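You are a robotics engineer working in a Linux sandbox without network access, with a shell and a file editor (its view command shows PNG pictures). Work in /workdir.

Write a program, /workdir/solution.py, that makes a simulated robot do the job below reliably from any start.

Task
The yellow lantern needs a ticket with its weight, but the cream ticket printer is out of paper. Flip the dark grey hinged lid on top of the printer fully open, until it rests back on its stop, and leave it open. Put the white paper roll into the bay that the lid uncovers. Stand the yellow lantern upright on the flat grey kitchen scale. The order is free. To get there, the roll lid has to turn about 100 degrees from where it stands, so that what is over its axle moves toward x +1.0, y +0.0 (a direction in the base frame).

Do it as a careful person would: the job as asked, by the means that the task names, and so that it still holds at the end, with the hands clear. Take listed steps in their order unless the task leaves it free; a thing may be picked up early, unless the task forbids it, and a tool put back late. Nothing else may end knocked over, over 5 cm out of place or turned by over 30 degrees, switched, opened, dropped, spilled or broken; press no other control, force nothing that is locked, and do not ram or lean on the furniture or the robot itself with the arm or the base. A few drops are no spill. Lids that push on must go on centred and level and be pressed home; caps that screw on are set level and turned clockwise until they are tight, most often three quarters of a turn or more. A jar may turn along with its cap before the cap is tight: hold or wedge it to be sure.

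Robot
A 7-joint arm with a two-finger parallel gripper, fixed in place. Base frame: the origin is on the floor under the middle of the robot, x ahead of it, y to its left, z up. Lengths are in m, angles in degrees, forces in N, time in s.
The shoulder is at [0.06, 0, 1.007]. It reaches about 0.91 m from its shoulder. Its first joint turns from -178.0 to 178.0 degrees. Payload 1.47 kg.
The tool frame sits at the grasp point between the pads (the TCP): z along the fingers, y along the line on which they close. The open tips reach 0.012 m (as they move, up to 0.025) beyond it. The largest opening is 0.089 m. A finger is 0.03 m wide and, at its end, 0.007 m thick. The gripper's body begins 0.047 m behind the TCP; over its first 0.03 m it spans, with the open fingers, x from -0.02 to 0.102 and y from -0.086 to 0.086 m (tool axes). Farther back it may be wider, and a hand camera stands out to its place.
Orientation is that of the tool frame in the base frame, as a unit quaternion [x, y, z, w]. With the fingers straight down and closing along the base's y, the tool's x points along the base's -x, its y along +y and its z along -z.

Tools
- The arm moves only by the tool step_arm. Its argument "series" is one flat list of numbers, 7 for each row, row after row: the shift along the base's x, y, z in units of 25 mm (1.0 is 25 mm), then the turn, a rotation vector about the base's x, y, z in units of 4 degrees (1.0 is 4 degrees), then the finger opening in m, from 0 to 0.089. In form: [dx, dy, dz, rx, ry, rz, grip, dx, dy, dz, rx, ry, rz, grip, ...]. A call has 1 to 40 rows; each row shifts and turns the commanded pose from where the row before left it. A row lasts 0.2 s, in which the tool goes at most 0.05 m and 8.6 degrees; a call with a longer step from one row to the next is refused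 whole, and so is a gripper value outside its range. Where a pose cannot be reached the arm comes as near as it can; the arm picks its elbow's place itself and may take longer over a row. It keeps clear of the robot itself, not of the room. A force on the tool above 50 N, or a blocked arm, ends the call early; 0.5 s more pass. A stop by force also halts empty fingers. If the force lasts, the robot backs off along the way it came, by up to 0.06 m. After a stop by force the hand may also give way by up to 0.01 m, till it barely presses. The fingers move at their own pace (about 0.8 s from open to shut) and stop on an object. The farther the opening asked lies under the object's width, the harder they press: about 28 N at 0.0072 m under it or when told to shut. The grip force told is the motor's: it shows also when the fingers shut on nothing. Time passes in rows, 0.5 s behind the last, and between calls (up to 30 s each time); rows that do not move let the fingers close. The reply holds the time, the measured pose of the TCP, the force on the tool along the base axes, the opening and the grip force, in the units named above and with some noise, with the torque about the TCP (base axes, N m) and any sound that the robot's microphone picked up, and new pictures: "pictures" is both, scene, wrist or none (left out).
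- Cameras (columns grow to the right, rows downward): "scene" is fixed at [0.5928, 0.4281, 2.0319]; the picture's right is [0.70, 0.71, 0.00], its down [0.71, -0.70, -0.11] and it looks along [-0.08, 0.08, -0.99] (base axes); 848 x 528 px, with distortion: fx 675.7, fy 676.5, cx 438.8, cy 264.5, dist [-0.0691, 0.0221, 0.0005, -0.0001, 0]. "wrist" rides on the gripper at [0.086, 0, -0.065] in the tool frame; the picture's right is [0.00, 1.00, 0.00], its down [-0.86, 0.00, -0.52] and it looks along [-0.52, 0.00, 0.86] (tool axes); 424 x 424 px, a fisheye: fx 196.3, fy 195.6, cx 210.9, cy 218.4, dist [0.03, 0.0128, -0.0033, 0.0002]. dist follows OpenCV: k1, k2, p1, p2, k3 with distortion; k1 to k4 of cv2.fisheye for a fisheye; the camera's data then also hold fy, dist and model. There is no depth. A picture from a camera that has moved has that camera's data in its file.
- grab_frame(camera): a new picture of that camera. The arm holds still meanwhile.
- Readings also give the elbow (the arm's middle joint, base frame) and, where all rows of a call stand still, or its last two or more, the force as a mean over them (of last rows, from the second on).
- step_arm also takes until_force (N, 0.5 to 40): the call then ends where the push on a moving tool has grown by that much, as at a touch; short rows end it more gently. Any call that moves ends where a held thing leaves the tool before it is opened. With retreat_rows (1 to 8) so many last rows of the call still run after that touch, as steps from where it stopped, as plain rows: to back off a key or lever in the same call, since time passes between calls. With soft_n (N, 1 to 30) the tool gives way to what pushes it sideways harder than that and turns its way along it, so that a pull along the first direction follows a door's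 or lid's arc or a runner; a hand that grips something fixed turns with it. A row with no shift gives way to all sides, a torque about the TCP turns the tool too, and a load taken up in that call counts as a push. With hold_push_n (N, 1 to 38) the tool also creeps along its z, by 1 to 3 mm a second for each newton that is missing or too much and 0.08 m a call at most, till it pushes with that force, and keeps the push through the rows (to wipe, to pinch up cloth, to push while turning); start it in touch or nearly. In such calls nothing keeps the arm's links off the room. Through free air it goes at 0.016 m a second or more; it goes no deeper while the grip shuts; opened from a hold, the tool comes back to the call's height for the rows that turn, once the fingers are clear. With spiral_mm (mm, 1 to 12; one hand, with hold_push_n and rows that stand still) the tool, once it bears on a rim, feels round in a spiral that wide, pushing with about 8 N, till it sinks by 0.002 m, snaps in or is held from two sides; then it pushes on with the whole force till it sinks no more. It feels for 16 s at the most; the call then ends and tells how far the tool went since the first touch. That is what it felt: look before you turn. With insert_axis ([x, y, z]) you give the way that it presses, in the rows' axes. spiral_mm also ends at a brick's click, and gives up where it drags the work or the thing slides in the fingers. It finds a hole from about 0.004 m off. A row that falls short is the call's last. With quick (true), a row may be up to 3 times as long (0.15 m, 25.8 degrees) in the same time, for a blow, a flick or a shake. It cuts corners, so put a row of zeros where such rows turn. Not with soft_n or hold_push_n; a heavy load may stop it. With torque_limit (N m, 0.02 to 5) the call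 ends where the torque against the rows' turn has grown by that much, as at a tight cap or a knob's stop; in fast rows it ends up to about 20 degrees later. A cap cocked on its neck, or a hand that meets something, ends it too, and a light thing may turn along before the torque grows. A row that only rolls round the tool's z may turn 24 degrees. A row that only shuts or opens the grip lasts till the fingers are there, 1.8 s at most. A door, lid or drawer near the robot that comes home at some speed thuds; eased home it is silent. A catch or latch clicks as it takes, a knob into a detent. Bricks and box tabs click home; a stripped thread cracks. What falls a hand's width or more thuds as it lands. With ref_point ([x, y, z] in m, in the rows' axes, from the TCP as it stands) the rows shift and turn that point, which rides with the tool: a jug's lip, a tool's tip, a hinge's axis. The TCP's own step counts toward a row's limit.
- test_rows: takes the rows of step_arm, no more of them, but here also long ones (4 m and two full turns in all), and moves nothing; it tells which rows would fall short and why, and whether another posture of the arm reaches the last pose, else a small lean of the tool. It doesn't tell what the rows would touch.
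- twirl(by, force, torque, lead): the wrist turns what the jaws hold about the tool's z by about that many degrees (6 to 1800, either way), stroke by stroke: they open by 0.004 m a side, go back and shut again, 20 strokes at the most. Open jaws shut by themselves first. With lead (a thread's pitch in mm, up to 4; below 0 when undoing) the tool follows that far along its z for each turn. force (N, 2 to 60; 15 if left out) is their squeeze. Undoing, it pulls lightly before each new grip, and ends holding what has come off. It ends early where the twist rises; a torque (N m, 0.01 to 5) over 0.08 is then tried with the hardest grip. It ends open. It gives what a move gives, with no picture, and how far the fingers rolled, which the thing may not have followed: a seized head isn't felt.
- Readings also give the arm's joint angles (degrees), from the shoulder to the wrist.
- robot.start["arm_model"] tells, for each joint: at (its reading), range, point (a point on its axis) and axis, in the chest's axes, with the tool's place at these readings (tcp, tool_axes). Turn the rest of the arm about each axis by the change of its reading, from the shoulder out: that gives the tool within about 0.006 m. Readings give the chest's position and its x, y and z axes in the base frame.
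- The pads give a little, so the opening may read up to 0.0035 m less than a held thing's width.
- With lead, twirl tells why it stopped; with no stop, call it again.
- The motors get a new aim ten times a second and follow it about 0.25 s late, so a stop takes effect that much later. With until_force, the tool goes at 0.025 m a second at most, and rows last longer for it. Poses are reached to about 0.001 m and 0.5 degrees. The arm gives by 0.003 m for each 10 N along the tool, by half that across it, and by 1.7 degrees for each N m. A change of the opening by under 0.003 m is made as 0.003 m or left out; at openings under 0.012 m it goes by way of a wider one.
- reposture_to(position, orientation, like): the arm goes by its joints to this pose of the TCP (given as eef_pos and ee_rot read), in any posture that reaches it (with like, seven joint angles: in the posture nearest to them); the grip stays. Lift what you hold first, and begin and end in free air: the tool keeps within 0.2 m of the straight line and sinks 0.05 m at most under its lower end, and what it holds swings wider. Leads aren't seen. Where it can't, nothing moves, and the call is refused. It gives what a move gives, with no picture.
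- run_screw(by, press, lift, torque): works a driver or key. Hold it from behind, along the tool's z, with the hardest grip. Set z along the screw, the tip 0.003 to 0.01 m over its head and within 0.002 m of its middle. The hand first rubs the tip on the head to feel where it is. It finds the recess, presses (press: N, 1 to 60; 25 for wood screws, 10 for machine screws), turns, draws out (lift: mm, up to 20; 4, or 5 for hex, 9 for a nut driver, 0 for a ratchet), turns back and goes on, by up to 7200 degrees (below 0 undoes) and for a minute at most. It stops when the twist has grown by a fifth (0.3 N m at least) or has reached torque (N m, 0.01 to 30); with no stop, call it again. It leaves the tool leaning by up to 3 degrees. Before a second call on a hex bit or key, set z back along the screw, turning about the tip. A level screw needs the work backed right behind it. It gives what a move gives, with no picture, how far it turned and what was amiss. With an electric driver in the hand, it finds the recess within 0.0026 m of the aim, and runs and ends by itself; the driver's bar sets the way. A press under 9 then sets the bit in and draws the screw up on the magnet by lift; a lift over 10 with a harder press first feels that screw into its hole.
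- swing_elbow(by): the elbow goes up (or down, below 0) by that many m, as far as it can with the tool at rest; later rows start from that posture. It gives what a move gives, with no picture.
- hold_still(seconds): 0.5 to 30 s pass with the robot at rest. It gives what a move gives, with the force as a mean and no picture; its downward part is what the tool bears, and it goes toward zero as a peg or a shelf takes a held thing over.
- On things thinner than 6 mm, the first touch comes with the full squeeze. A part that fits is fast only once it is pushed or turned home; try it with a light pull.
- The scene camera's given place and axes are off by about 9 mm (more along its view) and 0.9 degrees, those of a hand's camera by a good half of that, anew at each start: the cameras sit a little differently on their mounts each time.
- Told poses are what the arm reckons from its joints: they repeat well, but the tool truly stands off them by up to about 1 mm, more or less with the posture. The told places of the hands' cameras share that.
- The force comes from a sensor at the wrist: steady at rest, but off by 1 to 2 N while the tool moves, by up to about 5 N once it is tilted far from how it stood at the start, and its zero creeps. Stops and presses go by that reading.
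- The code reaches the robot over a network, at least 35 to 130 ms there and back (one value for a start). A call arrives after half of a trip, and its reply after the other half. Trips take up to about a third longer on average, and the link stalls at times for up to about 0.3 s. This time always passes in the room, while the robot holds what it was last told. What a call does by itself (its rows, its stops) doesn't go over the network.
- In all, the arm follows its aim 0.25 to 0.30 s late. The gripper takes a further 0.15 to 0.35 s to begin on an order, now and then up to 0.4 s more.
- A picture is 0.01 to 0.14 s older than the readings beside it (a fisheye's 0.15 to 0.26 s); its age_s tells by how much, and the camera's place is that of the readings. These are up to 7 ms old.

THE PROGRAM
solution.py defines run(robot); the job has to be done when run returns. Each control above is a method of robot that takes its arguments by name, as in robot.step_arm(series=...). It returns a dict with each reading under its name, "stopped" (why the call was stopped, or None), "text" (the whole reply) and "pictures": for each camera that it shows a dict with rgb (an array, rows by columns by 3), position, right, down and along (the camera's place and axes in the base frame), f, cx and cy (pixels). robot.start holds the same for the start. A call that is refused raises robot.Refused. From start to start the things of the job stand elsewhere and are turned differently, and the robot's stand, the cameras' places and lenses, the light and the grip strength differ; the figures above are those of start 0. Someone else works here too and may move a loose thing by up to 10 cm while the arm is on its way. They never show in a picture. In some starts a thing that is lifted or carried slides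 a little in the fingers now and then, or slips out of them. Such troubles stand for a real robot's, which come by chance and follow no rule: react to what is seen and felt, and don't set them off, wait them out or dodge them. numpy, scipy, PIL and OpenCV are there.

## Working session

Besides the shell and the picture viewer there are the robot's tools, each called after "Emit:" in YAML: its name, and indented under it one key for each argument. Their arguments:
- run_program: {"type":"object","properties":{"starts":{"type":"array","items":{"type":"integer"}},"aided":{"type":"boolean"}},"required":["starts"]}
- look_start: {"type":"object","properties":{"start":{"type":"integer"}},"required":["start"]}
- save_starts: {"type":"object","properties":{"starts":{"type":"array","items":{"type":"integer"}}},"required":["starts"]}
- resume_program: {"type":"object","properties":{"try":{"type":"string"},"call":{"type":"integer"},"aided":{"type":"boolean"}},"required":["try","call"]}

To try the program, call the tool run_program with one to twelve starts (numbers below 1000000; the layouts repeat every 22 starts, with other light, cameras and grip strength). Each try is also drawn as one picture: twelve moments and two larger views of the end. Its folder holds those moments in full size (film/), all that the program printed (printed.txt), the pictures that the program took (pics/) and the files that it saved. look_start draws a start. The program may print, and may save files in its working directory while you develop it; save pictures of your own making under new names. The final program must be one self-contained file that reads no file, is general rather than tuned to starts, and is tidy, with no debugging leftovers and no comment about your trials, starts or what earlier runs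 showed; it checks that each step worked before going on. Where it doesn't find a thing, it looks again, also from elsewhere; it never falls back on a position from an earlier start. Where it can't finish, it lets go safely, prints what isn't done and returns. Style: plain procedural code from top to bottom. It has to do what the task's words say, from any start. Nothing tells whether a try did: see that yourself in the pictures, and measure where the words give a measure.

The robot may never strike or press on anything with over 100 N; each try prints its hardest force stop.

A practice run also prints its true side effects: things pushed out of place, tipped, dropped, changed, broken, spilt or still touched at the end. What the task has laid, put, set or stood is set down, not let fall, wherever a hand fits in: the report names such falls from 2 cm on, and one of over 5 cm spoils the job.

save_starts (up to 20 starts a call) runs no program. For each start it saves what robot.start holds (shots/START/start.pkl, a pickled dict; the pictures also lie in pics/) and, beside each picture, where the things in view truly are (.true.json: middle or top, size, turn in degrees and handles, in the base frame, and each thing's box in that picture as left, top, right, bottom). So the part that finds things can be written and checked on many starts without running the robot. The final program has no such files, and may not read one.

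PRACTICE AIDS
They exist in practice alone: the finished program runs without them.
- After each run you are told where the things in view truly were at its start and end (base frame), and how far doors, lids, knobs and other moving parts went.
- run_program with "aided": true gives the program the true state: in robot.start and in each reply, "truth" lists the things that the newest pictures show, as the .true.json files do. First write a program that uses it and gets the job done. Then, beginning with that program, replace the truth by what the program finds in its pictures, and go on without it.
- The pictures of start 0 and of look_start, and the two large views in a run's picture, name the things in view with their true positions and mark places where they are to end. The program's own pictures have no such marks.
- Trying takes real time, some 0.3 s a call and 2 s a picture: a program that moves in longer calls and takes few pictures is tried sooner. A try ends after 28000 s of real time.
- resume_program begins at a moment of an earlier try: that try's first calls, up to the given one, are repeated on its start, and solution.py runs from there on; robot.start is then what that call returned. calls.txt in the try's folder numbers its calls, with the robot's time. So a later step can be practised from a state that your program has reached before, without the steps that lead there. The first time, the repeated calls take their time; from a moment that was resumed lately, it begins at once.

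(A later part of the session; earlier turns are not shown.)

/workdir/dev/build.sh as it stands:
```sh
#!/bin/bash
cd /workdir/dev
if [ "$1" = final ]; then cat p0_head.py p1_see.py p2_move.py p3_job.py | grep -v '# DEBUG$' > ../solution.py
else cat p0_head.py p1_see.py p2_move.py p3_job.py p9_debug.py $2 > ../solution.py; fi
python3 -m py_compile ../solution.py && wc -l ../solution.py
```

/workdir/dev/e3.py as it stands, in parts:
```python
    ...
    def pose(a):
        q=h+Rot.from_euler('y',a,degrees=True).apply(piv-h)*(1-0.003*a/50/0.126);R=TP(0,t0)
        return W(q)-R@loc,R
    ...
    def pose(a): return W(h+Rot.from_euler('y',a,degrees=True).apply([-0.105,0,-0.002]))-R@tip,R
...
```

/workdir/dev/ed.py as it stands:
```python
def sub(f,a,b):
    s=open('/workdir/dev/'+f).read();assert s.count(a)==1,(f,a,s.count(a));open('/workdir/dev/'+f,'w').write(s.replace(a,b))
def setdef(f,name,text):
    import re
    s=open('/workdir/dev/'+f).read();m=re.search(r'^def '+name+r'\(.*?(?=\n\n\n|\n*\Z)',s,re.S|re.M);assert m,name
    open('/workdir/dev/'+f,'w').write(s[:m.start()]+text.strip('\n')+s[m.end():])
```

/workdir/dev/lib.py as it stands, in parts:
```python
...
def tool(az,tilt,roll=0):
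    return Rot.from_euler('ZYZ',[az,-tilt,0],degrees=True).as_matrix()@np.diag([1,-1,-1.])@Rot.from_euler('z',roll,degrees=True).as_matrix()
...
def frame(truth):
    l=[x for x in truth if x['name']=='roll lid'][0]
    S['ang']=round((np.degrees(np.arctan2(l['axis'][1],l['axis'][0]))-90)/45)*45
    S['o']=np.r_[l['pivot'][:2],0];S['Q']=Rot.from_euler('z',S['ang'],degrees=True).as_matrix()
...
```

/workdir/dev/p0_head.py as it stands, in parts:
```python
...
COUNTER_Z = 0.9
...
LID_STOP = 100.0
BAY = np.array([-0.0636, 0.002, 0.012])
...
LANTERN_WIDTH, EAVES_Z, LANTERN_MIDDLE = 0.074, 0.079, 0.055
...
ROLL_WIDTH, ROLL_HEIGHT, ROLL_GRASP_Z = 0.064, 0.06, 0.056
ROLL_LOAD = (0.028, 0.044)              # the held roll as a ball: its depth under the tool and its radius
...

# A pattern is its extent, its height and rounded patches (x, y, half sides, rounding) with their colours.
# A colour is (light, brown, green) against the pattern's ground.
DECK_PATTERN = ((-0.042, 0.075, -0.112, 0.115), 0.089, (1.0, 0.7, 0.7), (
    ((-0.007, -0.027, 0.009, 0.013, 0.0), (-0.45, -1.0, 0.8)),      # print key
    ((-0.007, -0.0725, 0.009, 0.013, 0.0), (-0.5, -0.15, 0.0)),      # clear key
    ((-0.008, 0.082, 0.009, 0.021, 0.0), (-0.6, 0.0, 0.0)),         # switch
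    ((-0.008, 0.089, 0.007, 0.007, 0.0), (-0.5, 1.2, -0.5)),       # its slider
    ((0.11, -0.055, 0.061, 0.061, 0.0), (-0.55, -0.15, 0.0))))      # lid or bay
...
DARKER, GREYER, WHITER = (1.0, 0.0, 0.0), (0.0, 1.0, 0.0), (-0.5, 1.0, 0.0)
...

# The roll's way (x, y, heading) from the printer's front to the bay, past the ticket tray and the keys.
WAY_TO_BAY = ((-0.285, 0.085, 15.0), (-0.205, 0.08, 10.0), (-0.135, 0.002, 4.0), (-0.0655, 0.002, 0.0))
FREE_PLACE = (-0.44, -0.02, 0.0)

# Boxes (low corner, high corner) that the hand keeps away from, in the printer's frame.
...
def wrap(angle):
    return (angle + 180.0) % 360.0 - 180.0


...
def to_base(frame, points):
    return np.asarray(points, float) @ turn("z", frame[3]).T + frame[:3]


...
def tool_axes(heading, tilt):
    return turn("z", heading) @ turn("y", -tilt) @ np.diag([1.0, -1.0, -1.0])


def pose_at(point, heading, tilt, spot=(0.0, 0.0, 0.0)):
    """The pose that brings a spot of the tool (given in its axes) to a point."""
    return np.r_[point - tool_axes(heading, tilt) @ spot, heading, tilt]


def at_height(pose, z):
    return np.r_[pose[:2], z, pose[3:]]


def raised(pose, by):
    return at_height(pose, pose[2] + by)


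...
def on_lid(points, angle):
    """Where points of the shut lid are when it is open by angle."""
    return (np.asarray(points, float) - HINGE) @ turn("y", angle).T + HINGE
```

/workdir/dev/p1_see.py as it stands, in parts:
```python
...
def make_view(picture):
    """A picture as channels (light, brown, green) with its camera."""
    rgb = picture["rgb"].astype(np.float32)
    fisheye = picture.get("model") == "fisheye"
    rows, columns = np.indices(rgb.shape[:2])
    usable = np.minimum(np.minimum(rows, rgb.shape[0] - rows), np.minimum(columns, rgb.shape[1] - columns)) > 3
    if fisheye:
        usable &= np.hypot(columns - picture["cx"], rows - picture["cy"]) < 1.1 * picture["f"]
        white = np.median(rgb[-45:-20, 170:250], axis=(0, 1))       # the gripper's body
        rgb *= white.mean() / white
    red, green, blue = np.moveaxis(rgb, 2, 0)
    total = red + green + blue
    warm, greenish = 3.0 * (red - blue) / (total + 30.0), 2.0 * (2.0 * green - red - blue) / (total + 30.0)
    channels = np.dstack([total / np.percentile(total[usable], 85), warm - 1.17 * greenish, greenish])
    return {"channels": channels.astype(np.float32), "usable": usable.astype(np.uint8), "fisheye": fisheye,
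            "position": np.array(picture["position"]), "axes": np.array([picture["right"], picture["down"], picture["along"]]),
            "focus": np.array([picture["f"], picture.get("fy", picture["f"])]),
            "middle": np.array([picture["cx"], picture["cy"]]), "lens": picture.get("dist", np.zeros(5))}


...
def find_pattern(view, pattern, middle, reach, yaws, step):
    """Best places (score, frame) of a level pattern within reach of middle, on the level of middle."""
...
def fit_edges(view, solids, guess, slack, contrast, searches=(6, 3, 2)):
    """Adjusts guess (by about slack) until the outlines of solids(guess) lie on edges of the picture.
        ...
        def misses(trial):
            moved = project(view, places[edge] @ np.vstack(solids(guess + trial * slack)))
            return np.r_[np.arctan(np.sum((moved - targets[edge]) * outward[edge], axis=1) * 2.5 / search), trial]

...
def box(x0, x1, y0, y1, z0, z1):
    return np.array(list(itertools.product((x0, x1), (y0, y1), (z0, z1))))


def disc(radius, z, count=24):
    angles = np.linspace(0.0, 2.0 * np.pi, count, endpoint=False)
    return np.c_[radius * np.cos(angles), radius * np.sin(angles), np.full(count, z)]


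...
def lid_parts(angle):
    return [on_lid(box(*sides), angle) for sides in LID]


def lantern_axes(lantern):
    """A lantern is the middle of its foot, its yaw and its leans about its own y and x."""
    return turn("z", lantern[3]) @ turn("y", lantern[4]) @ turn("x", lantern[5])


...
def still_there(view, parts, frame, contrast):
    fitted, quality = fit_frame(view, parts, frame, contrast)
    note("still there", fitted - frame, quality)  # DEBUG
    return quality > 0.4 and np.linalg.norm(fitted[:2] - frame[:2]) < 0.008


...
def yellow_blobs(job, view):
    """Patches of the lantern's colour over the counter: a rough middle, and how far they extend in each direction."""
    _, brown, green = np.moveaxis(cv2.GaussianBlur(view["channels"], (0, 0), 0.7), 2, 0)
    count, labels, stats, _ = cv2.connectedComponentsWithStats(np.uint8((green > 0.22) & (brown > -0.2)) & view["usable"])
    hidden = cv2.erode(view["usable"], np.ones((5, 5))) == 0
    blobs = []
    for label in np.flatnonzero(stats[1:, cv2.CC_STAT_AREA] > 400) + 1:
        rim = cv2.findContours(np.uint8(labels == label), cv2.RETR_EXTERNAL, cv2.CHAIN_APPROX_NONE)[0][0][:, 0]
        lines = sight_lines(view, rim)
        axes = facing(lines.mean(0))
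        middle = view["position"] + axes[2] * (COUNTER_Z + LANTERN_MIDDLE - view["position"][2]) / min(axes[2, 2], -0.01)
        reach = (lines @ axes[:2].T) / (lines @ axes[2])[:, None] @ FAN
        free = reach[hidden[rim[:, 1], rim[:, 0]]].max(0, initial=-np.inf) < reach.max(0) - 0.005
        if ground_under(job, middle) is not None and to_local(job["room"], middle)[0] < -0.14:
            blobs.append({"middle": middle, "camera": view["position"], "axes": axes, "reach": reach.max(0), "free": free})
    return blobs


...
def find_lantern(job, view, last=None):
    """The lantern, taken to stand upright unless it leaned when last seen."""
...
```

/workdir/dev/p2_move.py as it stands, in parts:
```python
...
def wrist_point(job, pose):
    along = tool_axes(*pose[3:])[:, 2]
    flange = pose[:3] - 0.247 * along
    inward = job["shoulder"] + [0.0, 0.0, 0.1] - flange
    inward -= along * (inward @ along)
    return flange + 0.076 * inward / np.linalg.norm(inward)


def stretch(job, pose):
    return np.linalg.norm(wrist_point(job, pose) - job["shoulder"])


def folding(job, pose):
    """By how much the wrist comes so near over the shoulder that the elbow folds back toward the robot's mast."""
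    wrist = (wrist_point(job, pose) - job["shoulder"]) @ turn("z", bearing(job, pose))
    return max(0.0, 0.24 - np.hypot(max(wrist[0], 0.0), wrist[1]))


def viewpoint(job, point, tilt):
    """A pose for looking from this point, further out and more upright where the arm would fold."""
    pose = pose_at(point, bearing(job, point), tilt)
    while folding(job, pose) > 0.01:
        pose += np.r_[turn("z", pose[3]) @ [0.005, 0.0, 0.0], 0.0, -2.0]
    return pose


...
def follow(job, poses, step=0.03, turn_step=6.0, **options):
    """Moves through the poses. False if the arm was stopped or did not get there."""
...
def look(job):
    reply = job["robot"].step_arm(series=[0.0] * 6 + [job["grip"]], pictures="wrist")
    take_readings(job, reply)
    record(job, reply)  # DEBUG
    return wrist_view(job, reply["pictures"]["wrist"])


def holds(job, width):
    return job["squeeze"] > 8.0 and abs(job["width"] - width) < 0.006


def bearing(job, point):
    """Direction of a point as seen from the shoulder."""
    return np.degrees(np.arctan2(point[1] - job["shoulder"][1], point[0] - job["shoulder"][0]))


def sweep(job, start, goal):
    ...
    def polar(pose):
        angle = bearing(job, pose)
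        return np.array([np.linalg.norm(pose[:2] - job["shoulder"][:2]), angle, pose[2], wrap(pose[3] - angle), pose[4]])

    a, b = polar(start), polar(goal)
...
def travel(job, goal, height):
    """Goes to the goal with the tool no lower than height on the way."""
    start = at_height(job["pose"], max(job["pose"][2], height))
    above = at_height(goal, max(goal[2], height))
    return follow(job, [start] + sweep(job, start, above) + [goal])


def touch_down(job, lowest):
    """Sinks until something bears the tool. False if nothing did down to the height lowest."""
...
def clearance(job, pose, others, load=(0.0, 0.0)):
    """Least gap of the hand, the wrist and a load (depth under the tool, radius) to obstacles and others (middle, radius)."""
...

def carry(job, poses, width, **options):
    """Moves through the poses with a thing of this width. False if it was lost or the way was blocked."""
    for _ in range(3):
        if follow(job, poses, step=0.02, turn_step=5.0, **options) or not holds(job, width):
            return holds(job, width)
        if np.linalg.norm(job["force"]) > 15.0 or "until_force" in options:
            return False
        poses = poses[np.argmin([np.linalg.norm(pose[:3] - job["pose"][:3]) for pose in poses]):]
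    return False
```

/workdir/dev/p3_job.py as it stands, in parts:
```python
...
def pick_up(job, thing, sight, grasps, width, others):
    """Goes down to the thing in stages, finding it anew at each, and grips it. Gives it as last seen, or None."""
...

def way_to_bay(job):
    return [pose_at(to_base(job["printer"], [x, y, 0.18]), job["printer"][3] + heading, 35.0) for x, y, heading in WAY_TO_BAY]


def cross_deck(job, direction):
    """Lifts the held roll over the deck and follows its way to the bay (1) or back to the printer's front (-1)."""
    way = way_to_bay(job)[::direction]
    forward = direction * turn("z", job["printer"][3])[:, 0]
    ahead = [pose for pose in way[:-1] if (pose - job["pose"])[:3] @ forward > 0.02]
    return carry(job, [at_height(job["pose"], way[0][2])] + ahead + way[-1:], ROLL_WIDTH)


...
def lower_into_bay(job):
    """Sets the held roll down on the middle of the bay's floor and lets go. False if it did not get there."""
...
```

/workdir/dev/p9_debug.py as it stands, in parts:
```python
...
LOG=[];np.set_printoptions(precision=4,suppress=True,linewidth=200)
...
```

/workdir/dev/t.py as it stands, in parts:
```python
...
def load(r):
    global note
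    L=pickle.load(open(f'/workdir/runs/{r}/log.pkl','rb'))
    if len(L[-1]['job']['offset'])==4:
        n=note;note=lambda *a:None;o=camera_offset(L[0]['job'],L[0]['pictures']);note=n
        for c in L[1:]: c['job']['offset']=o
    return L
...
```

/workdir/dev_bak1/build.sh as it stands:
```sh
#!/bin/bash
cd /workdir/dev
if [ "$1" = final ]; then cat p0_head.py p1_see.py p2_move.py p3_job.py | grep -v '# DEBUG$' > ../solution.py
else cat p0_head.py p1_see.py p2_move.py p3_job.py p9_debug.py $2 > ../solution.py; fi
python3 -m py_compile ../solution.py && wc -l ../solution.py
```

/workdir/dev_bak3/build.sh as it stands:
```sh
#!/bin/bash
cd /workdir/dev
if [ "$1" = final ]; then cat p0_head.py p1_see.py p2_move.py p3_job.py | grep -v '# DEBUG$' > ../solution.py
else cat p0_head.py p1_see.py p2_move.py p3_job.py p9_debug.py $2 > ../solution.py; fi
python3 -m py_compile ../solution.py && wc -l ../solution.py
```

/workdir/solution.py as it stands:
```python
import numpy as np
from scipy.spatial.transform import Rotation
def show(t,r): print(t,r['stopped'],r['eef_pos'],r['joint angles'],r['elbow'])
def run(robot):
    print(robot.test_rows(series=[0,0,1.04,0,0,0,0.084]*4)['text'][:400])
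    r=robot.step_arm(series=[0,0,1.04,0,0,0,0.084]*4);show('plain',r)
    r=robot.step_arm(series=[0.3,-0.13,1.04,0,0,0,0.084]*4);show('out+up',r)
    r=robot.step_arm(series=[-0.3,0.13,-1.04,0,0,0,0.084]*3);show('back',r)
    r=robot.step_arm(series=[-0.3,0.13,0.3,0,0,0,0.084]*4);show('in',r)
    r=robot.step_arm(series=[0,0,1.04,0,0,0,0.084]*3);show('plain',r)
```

```bash
cd /workdir/dev && ./build.sh final && cd .. && awk 'length>120{print FILENAME":"NR": "length": "$0}' solution.py; python3 -m pyflakes solution.py 2>&1 | head; python3 - <<'E'
import ast,re,collections
src=open('/workdir/solution.py').read();t=ast.parse(src)
names=collections.Counter(n.id for n in ast.walk(t) if isinstance(n,ast.Name) and isinstance(n.ctx,ast.Load))
for n in t.body:
    if isinstance(n,ast.FunctionDef) and not names[n.name]: print('unused def',n.name)
    if isinstance(n,ast.Assign):
        for x in ast.walk(n.targets[0]):
            if isinstance(x,ast.Name) and not names[x.id]: print('unused const',x.id)
for f in t.body:
    if isinstance(f,ast.FunctionDef):
        loads={n.id for n in ast.walk(f) if isinstance(n,ast.Name) and isinstance(n.ctx,ast.Load)}
        st={n.id for n in ast.walk(f) if isinstance(n,ast.Name) and isinstance(n.ctx,ast.Store)}|{a.arg for a in f.args.args}
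        u=st-loads-{'_'}
        if u: print(f.name,'unused',u)
print(re.findall(r'\b(note|record|hook|LOG|DEBUG|truth)\b',src))
E
```

```text
1216 ../solution.py
solution.py:51: 123: SCALE_PATTERN = ((-0.125, 0.125, -0.1, 0.1), 0.016, (0.2, 1.0, 0.0), (((0.0, 0.0, 0.11, 0.085, 0.02), (0.0, -0.33, 0.0)),))
solution.py:52: 130: ROLL_END_PATTERN = ((-0.018, 0.018, -0.018, 0.018), 0.06, (1.0, 1.0, 1.0), (((0.0, 0.0, 0.007, 0.007, 0.007), (-0.6, 0.0, 0.0)),))
solution.py:53: 130: ROLL_SIDE_PATTERN = ((-0.045, 0.045, -0.045, 0.045), 0.032, (0.2, 1.0, 0.0), (((0.0, 0.0, 0.031, 0.032, 0.0), (0.1, -0.3, 0.0)),))
solution.py:142: 127:             "position": np.array(picture["position"]), "axes": np.array([picture["right"], picture["down"], picture["along"]]),
solution.py:312: 126:     corners = np.vstack([box(-0.0346, 0.0346, -0.0346, 0.0346, 0.0, 0.005), box(-0.037, 0.037, -0.037, 0.037, 0.076, EAVES_Z),
solution.py:350: 136:     link = np.vstack([box(-0.016, 0.016, half - 0.002, half + 0.012, -0.02, -0.02), box(0.0, 0.016, half, half + 0.025, -0.025, -0.025),
solution.py:426: 133:     return fit_edges(view, lambda foot: [foot + disc(ROLL_WIDTH / 2.0, ROLL_HEIGHT)], foot, (0.005, 0.005, 0.004), WHITER, (5, 3, 2))
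solution.py:437: 121:         for score, roll in find_pattern(view, ROLL_END_PATTERN, np.r_[near[:2], COUNTER_Z + level], reach, [0.0], 0.002):
solution.py:463: 122:     count, labels, stats, _ = cv2.connectedComponentsWithStats(np.uint8((green > 0.22) & (brown > -0.2)) & view["usable"])
solution.py:470: 121:         middle = view["position"] + axes[2] * (COUNTER_Z + LANTERN_MIDDLE - view["position"][2]) / min(axes[2, 2], -0.01)
solution.py:474: 123:             blobs.append({"middle": middle, "camera": view["position"], "axes": axes, "reach": reach.max(0), "free": free})
solution.py:479: 121:     """Fits the lantern's extent in every direction to that of the blobs. Gives the lantern and by how much it misses."""
solution.py:623: 121:         return np.array([np.linalg.norm(pose[:2] - job["shoulder"][:2]), angle, pose[2], wrap(pose[3] - angle), pose[4]])
solution.py:654: 126:     """Least gap of the hand, the wrist and a load (depth under the tool, radius) to obstacles and others (middle, radius)."""
solution.py:659: 127:     middles = np.vstack([pose[:3] + balls[:, :3] @ tool_axes(*pose[3:]).T, wrist_point(job, pose), raised(pose, -load[0])[:3]])
solution.py:690: 131:         start, end = at_height(job["pose"], max(job["pose"][2], COUNTER_Z + hang + lift)), at_height(goal, COUNTER_Z + hang + lift)
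solution.py:818: 129:     for x, y, z, heading, tilt in ((-0.21, 0.0, 0.2, 5.0, 45.0), (-0.25, 0.02, 0.23, 10.0, 42.0), (-0.3, 0.0, 0.28, 20.0, 35.0)):
solution.py:968: 124:     lantern = pick_up(job, lantern, lambda view, last: find_lantern(job, view, last), lantern_grasps, LANTERN_WIDTH, others)
solution.py:1016: 136:         follow(job, [pose_at(to_base(printer, on_lid(pivot + [0.0015 * (step - angle) / 50.0, 0.0, 0.0], step)), printer[3], 35.0, spot)
solution.py:1078: 126:     return [pose_at(to_base(job["printer"], [x, y, 0.18]), job["printer"][3] + heading, 35.0) for x, y, heading in WAY_TO_BAY]
solution.py:1105: 128:     if not carry(job, [near], ROLL_WIDTH, until_force=4.0) or not touch_down(job, goal[2] - 0.01) or not holds(job, ROLL_WIDTH):
solution.py:1118: 122:             if (confirmed or still_there(look(job), lid_parts(LID_STOP), job["printer"], DARKER)) and lower_into_bay(job):
solution.py:1147: 125:     above = pose_at(to_base(job["printer"], [x, BAY[1] + np.clip(y - BAY[1], -0.004, 0.004), 0.18]), job["printer"][3], 35.0)
python3.13: No module named pyflakes
unused def run
yellow_blobs unused {'count'}
[]
```

```bash
cd /workdir/dev && python3 - <<'E'
from ed import *
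H,S,M,J='p0_head.py','p1_see.py','p2_move.py','p3_job.py'
sub(H,'''SCALE_PATTERN = ((-0.125, 0.125, -0.1, 0.1), 0.016, (0.2, 1.0, 0.0), (((0.0, 0.0, 0.11, 0.085, 0.02), (0.0, -0.33, 0.0)),))
ROLL_END_PATTERN = ((-0.018, 0.018, -0.018, 0.018), 0.06, (1.0, 1.0, 1.0), (((0.0, 0.0, 0.007, 0.007, 0.007), (-0.6, 0.0, 0.0)),))
ROLL_SIDE_PATTERN = ((-0.045, 0.045, -0.045, 0.045), 0.032, (0.2, 1.0, 0.0), (((0.0, 0.0, 0.031, 0.032, 0.0), (0.1, -0.3, 0.0)),))
''','''SCALE_PATTERN = ((-0.125, 0.125, -0.1, 0.1), 0.016, (0.2, 1.0, 0.0), (
    ((0.0, 0.0, 0.11, 0.085, 0.02), (0.0, -0.33, 0.0)),))           # grey on wood
ROLL_END_PATTERN = ((-0.018, 0.018, -0.018, 0.018), 0.06, (1.0, 1.0, 1.0), (
    ((0.0, 0.0, 0.007, 0.007, 0.007), (-0.6, 0.0, 0.0)),))          # dark core in white paper
ROLL_SIDE_PATTERN = ((-0.045, 0.045, -0.045, 0.045), 0.032, (0.2, 1.0, 0.0), (
    ((0.0, 0.0, 0.031, 0.032, 0.0), (0.1, -0.3, 0.0)),))            # white on wood
''')
sub(H,'''# A pattern is its extent, its height and rounded patches (x, y, half sides, rounding) with their colours.
# A colour is (light, brown, green) against the pattern's ground.
''','''# A pattern is its extent, its height, the weights of the colour channels and rounded patches (x, y, half sides,
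# rounding) with their colours. A colour is (light, brown, green) against the pattern's ground.
''')
sub(H,'''(-0.5, 1.2, -0.5)),       # its slider''','''(-0.5, 1.2, -0.5)),        # its slider''')
sub(H,'''(-0.45, -1.0, 0.8)),      # print key''','''(-0.45, -1.0, 0.8)),      # print key''')
sub(H,'''(-0.5, -0.15, 0.0)),      # clear key''','''(-0.5, -0.15, 0.0)),     # clear key''')
sub(H,'''# The roll's way (x, y, heading) from the printer's front to the bay, past the ticket tray and the keys.
WAY_TO_BAY = ((-0.285, 0.085, 15.0), (-0.205, 0.08, 10.0), (-0.135, 0.002, 4.0), (-0.0655, 0.002, 0.0))
FREE_PLACE = (-0.44, -0.02, 0.0)
''','''# Poses in the printer's frame from which the wrist camera looks at its deck.
PRINTER_VIEWS = ((-0.21, 0.0, 0.2, 5.0, 45.0), (-0.25, 0.02, 0.23, 10.0, 42.0), (-0.3, 0.0, 0.28, 20.0, 35.0))

# The roll's way (x, y, heading) to the bay: beside the ticket tray, between the keys and the switch, behind the keys.
WAY_TO_BAY = ((-0.285, 0.085, 15.0), (-0.205, 0.079, 12.0), (-0.134, 0.078, 8.0), (-0.13, 0.002, 4.0),
              (-0.0655, 0.002, 0.0))
WAY_Z = 0.18
FREE_PLACE = (-0.44, -0.02, 0.0)        # the open middle of the counter
''')
sub(H,'''def at_height(pose, z):''','''def pose_in(frame, x, y, z, heading, tilt):
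    """A pose that is given in a frame."""
    return pose_at(to_base(frame, [x, y, z]), frame[3] + heading, tilt)


def at_height(pose, z):''')

sub(S,'''    return {"channels": channels.astype(np.float32), "usable": usable.astype(np.uint8), "fisheye": fisheye,
            "position": np.array(picture["position"]), "axes": np.array([picture["right"], picture["down"], picture["along"]]),
''','''    return {"channels": channels.astype(np.float32), "usable": usable.astype(np.uint8), "fisheye": fisheye,
            "position": np.array(picture["position"]),
            "axes": np.array([picture["right"], picture["down"], picture["along"]]),
''')
sub(S,'''    corners = np.vstack([box(-0.0346, 0.0346, -0.0346, 0.0346, 0.0, 0.005), box(-0.037, 0.037, -0.037, 0.037, 0.076, EAVES_Z),
                         box(-0.0086, 0.0086, -0.0086, 0.0086, 0.105, 0.11), ring])
    return lantern[:3] + corners @ lantern_axes(lantern).T
''','''    foot, eaves, peak = (box(-half, half, -half, half, low, high) for half, low, high in (
        (0.0346, 0.0, 0.005), (LANTERN_WIDTH / 2.0, 0.076, EAVES_Z), (0.0086, 0.105, 0.11)))
    return lantern[:3] + np.vstack([foot, eaves, peak, ring]) @ lantern_axes(lantern).T
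''')
sub(S,'''half + 0.012, -0.02, -0.02), box(0.0, 0.016, half, half + 0.025, -0.025, -0.025),
''','''half + 0.012, -0.02, -0.02),
                      box(0.0, 0.016, half, half + 0.025, -0.025, -0.025),
''')
sub(S,'''    return fit_edges(view, lambda foot: [foot + disc(ROLL_WIDTH / 2.0, ROLL_HEIGHT)], foot, (0.005, 0.005, 0.004), WHITER, (5, 3, 2))
''','''    rim = disc(ROLL_WIDTH / 2.0, ROLL_HEIGHT)
    return fit_edges(view, lambda place: [place + rim], foot, (0.005, 0.005, 0.004), WHITER, (5, 3, 2))
''')
sub(S,'''        for score, roll in find_pattern(view, ROLL_END_PATTERN, np.r_[near[:2], COUNTER_Z + level], reach, [0.0], 0.002):
''','''        middle = np.r_[near[:2], COUNTER_Z + level]
        for score, roll in find_pattern(view, ROLL_END_PATTERN, middle, reach, [0.0], 0.002):
''')
sub(S,'''    count, labels, stats, _ = cv2.connectedComponentsWithStats(np.uint8((green > 0.22) & (brown > -0.2)) & view["usable"])
''','''    yellow = np.uint8((green > 0.22) & (brown > -0.2)) & view["usable"]
    _, labels, stats, _ = cv2.connectedComponentsWithStats(yellow)
''')
sub(S,'''        middle = view["position"] + axes[2] * (COUNTER_Z + LANTERN_MIDDLE - view["position"][2]) / min(axes[2, 2], -0.01)
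''','''        middle = camera + axes[2] * (COUNTER_Z + LANTERN_MIDDLE - camera[2]) / min(axes[2, 2], -0.01)
''')
sub(S,'''    blobs = []
    for label in''','''    camera, blobs = view["position"], []
    for label in''')
sub(S,'''"camera": view["position"], "axes": axes''','''"camera": camera, "axes": axes''')
sub(S,'''"""Fits the lantern's extent in every direction to that of the blobs. Gives the lantern and by how much it misses."""''',
      '''"""Fits the lantern's extent in every direction to that of the blobs. Gives the lantern and its mean miss."""''')

sub(M,'''        angle = bearing(job, pose)
        return np.array([np.linalg.norm(pose[:2] - job["shoulder"][:2]), angle, pose[2], wrap(pose[3] - angle), pose[4]])
''','''        radius, angle = np.linalg.norm(pose[:2] - job["shoulder"][:2]), bearing(job, pose)
        return np.array([radius, angle, pose[2], wrap(pose[3] - angle), pose[4]])
''')
sub(M,'''"""Least gap of the hand, the wrist and a load (depth under the tool, radius) to obstacles and others (middle, radius)."""''',
      '''"""Least gap of the hand, the wrist and a load (depth, radius) to the obstacles and to others (middle, radius)."""''')
sub(M,'''    middles = np.vstack([pose[:3] + balls[:, :3] @ tool_axes(*pose[3:]).T, wrist_point(job, pose), raised(pose, -load[0])[:3]])
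''','''    hand = pose[:3] + balls[:, :3] @ tool_axes(*pose[3:]).T
    middles = np.vstack([hand, wrist_point(job, pose), raised(pose, -load[0])[:3]])
''')
sub(M,'''        start, end = at_height(job["pose"], max(job["pose"][2], COUNTER_Z + hang + lift)), at_height(goal, COUNTER_Z + hang + lift)
''','''        end = at_height(goal, COUNTER_Z + hang + lift)
        start = at_height(job["pose"], max(job["pose"][2], end[2]))
''')
sub(M,'''def carry(job,''','''def rest_of(job, poses):
    """The poses from the one on that is nearest to the tool."""
    return poses[np.argmin([np.linalg.norm(pose[:3] - job["pose"][:3]) for pose in poses]):]


def carry(job,''')
sub(M,'''        poses = poses[np.argmin([np.linalg.norm(pose[:3] - job["pose"][:3]) for pose in poses]):]
    return False''','''        poses = rest_of(job, poses)
    return False''')

sub(J,'''    for x, y, z, heading, tilt in ((-0.21, 0.0, 0.2, 5.0, 45.0), (-0.25, 0.02, 0.23, 10.0, 42.0), (-0.3, 0.0, 0.28, 20.0, 35.0)):
        travel(job, pose_at(to_base(job["printer"], [x, y, z]), job["printer"][3] + heading, tilt), COUNTER_Z + 0.2)
''','''    for pose in PRINTER_VIEWS:
        travel(job, pose_in(job["printer"], *pose), COUNTER_Z + 0.2)
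''')
sub(J,'''    lantern = pick_up(job, lantern, lambda view, last: find_lantern(job, view, last), lantern_grasps, LANTERN_WIDTH, others)
''','''    lantern = pick_up(job, lantern, lambda view, last: find_lantern(job, view, last),
                      lantern_grasps, LANTERN_WIDTH, others)
''')
sub(J,'''        follow(job, [pose_at(to_base(printer, on_lid(pivot + [0.0015 * (step - angle) / 50.0, 0.0, 0.0], step)), printer[3], 35.0, spot)
                     for step in np.linspace(angle, 56.0, 15)[1:]])
''','''        arc = [on_lid(pivot + [0.0015 * (step - angle) / 50.0, 0.0, 0.0], step) for step in np.linspace(angle, 56.0, 15)]
        follow(job, [pose_at(point, printer[3], 35.0, spot) for point in to_base(printer, arc[1:])])
'''.replace('0.0015 * (step - angle) / 50.0','0.00003 * (step - angle)'))
setdef(J,'way_to_bay','''
def way_to_bay(job):
    return [pose_in(job["printer"], x, y, WAY_Z, heading, 35.0) for x, y, heading in WAY_TO_BAY]
''')
setdef(J,'cross_deck','''
def cross_deck(job, direction):
    """Lifts the held roll over the deck and follows its way to the bay (1) or back to the printer's front (-1)."""
    way = rest_of(job, way_to_bay(job)[::direction])
    return carry(job, [at_height(job["pose"], COUNTER_Z + WAY_Z)] + way, ROLL_WIDTH)
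''')
sub(J,'''    if not carry(job, [near], ROLL_WIDTH, until_force=4.0) or not touch_down(job, goal[2] - 0.01) or not holds(job, ROLL_WIDTH):
        return False
''','''    if not carry(job, [near], ROLL_WIDTH, until_force=4.0):
        return False
    if not touch_down(job, goal[2] - 0.01) or not holds(job, ROLL_WIDTH):
        return False
''')
sub(J,'''            if (confirmed or still_there(look(job), lid_parts(LID_STOP), job["printer"], DARKER)) and lower_into_bay(job):
''','''            over_bay = confirmed or still_there(look(job), lid_parts(LID_STOP), job["printer"], DARKER)
            if over_bay and lower_into_bay(job):
''')
sub(J,'''    above = pose_at(to_base(job["printer"], [x, BAY[1] + np.clip(y - BAY[1], -0.004, 0.004), 0.18]), job["printer"][3], 35.0)
''','''    above = pose_in(job["printer"], x, np.clip(y, BAY[1] - 0.004, BAY[1] + 0.004), WAY_Z, 0.0, 35.0)
''')
E
./build.sh final; awk 'length>120{print FILENAME":"NR": "length": "$0}' ../solution.py
cat > g2.py <<'E'
from t import *
job={'shoulder':np.array([-0.70,-0.43,1.007]),'room':np.array([0,0,0.9,0.]),'printer':np.array([0,0,0.9,0.])}
w=way_to_bay(job)
for a,b in zip(w,w[1:]):
    print([round(clearance(job,p,[],ROLL_LOAD),3) for p in np.linspace(a,b,6)],round(stretch(job,b),3))
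E
python3 g2.py; ./build.sh debug
```

```text
1243 ../solution.py
[np.float64(0.041), np.float64(0.03), np.float64(0.02), np.float64(0.014), np.float64(0.011), np.float64(0.011)] 0.582
[np.float64(0.011), np.float64(0.011), np.float64(0.011), np.float64(0.011), np.float64(0.011), np.float64(0.011)] 0.628
[np.float64(0.011), np.float64(0.011), np.float64(0.011), np.float64(0.011), np.float64(0.011), np.float64(0.011)] 0.586
[np.float64(0.011), np.float64(0.011), np.float64(0.011), np.float64(0.011), np.float64(0.008), np.float64(-0.001)] 0.635
1283 ../solution.py
```

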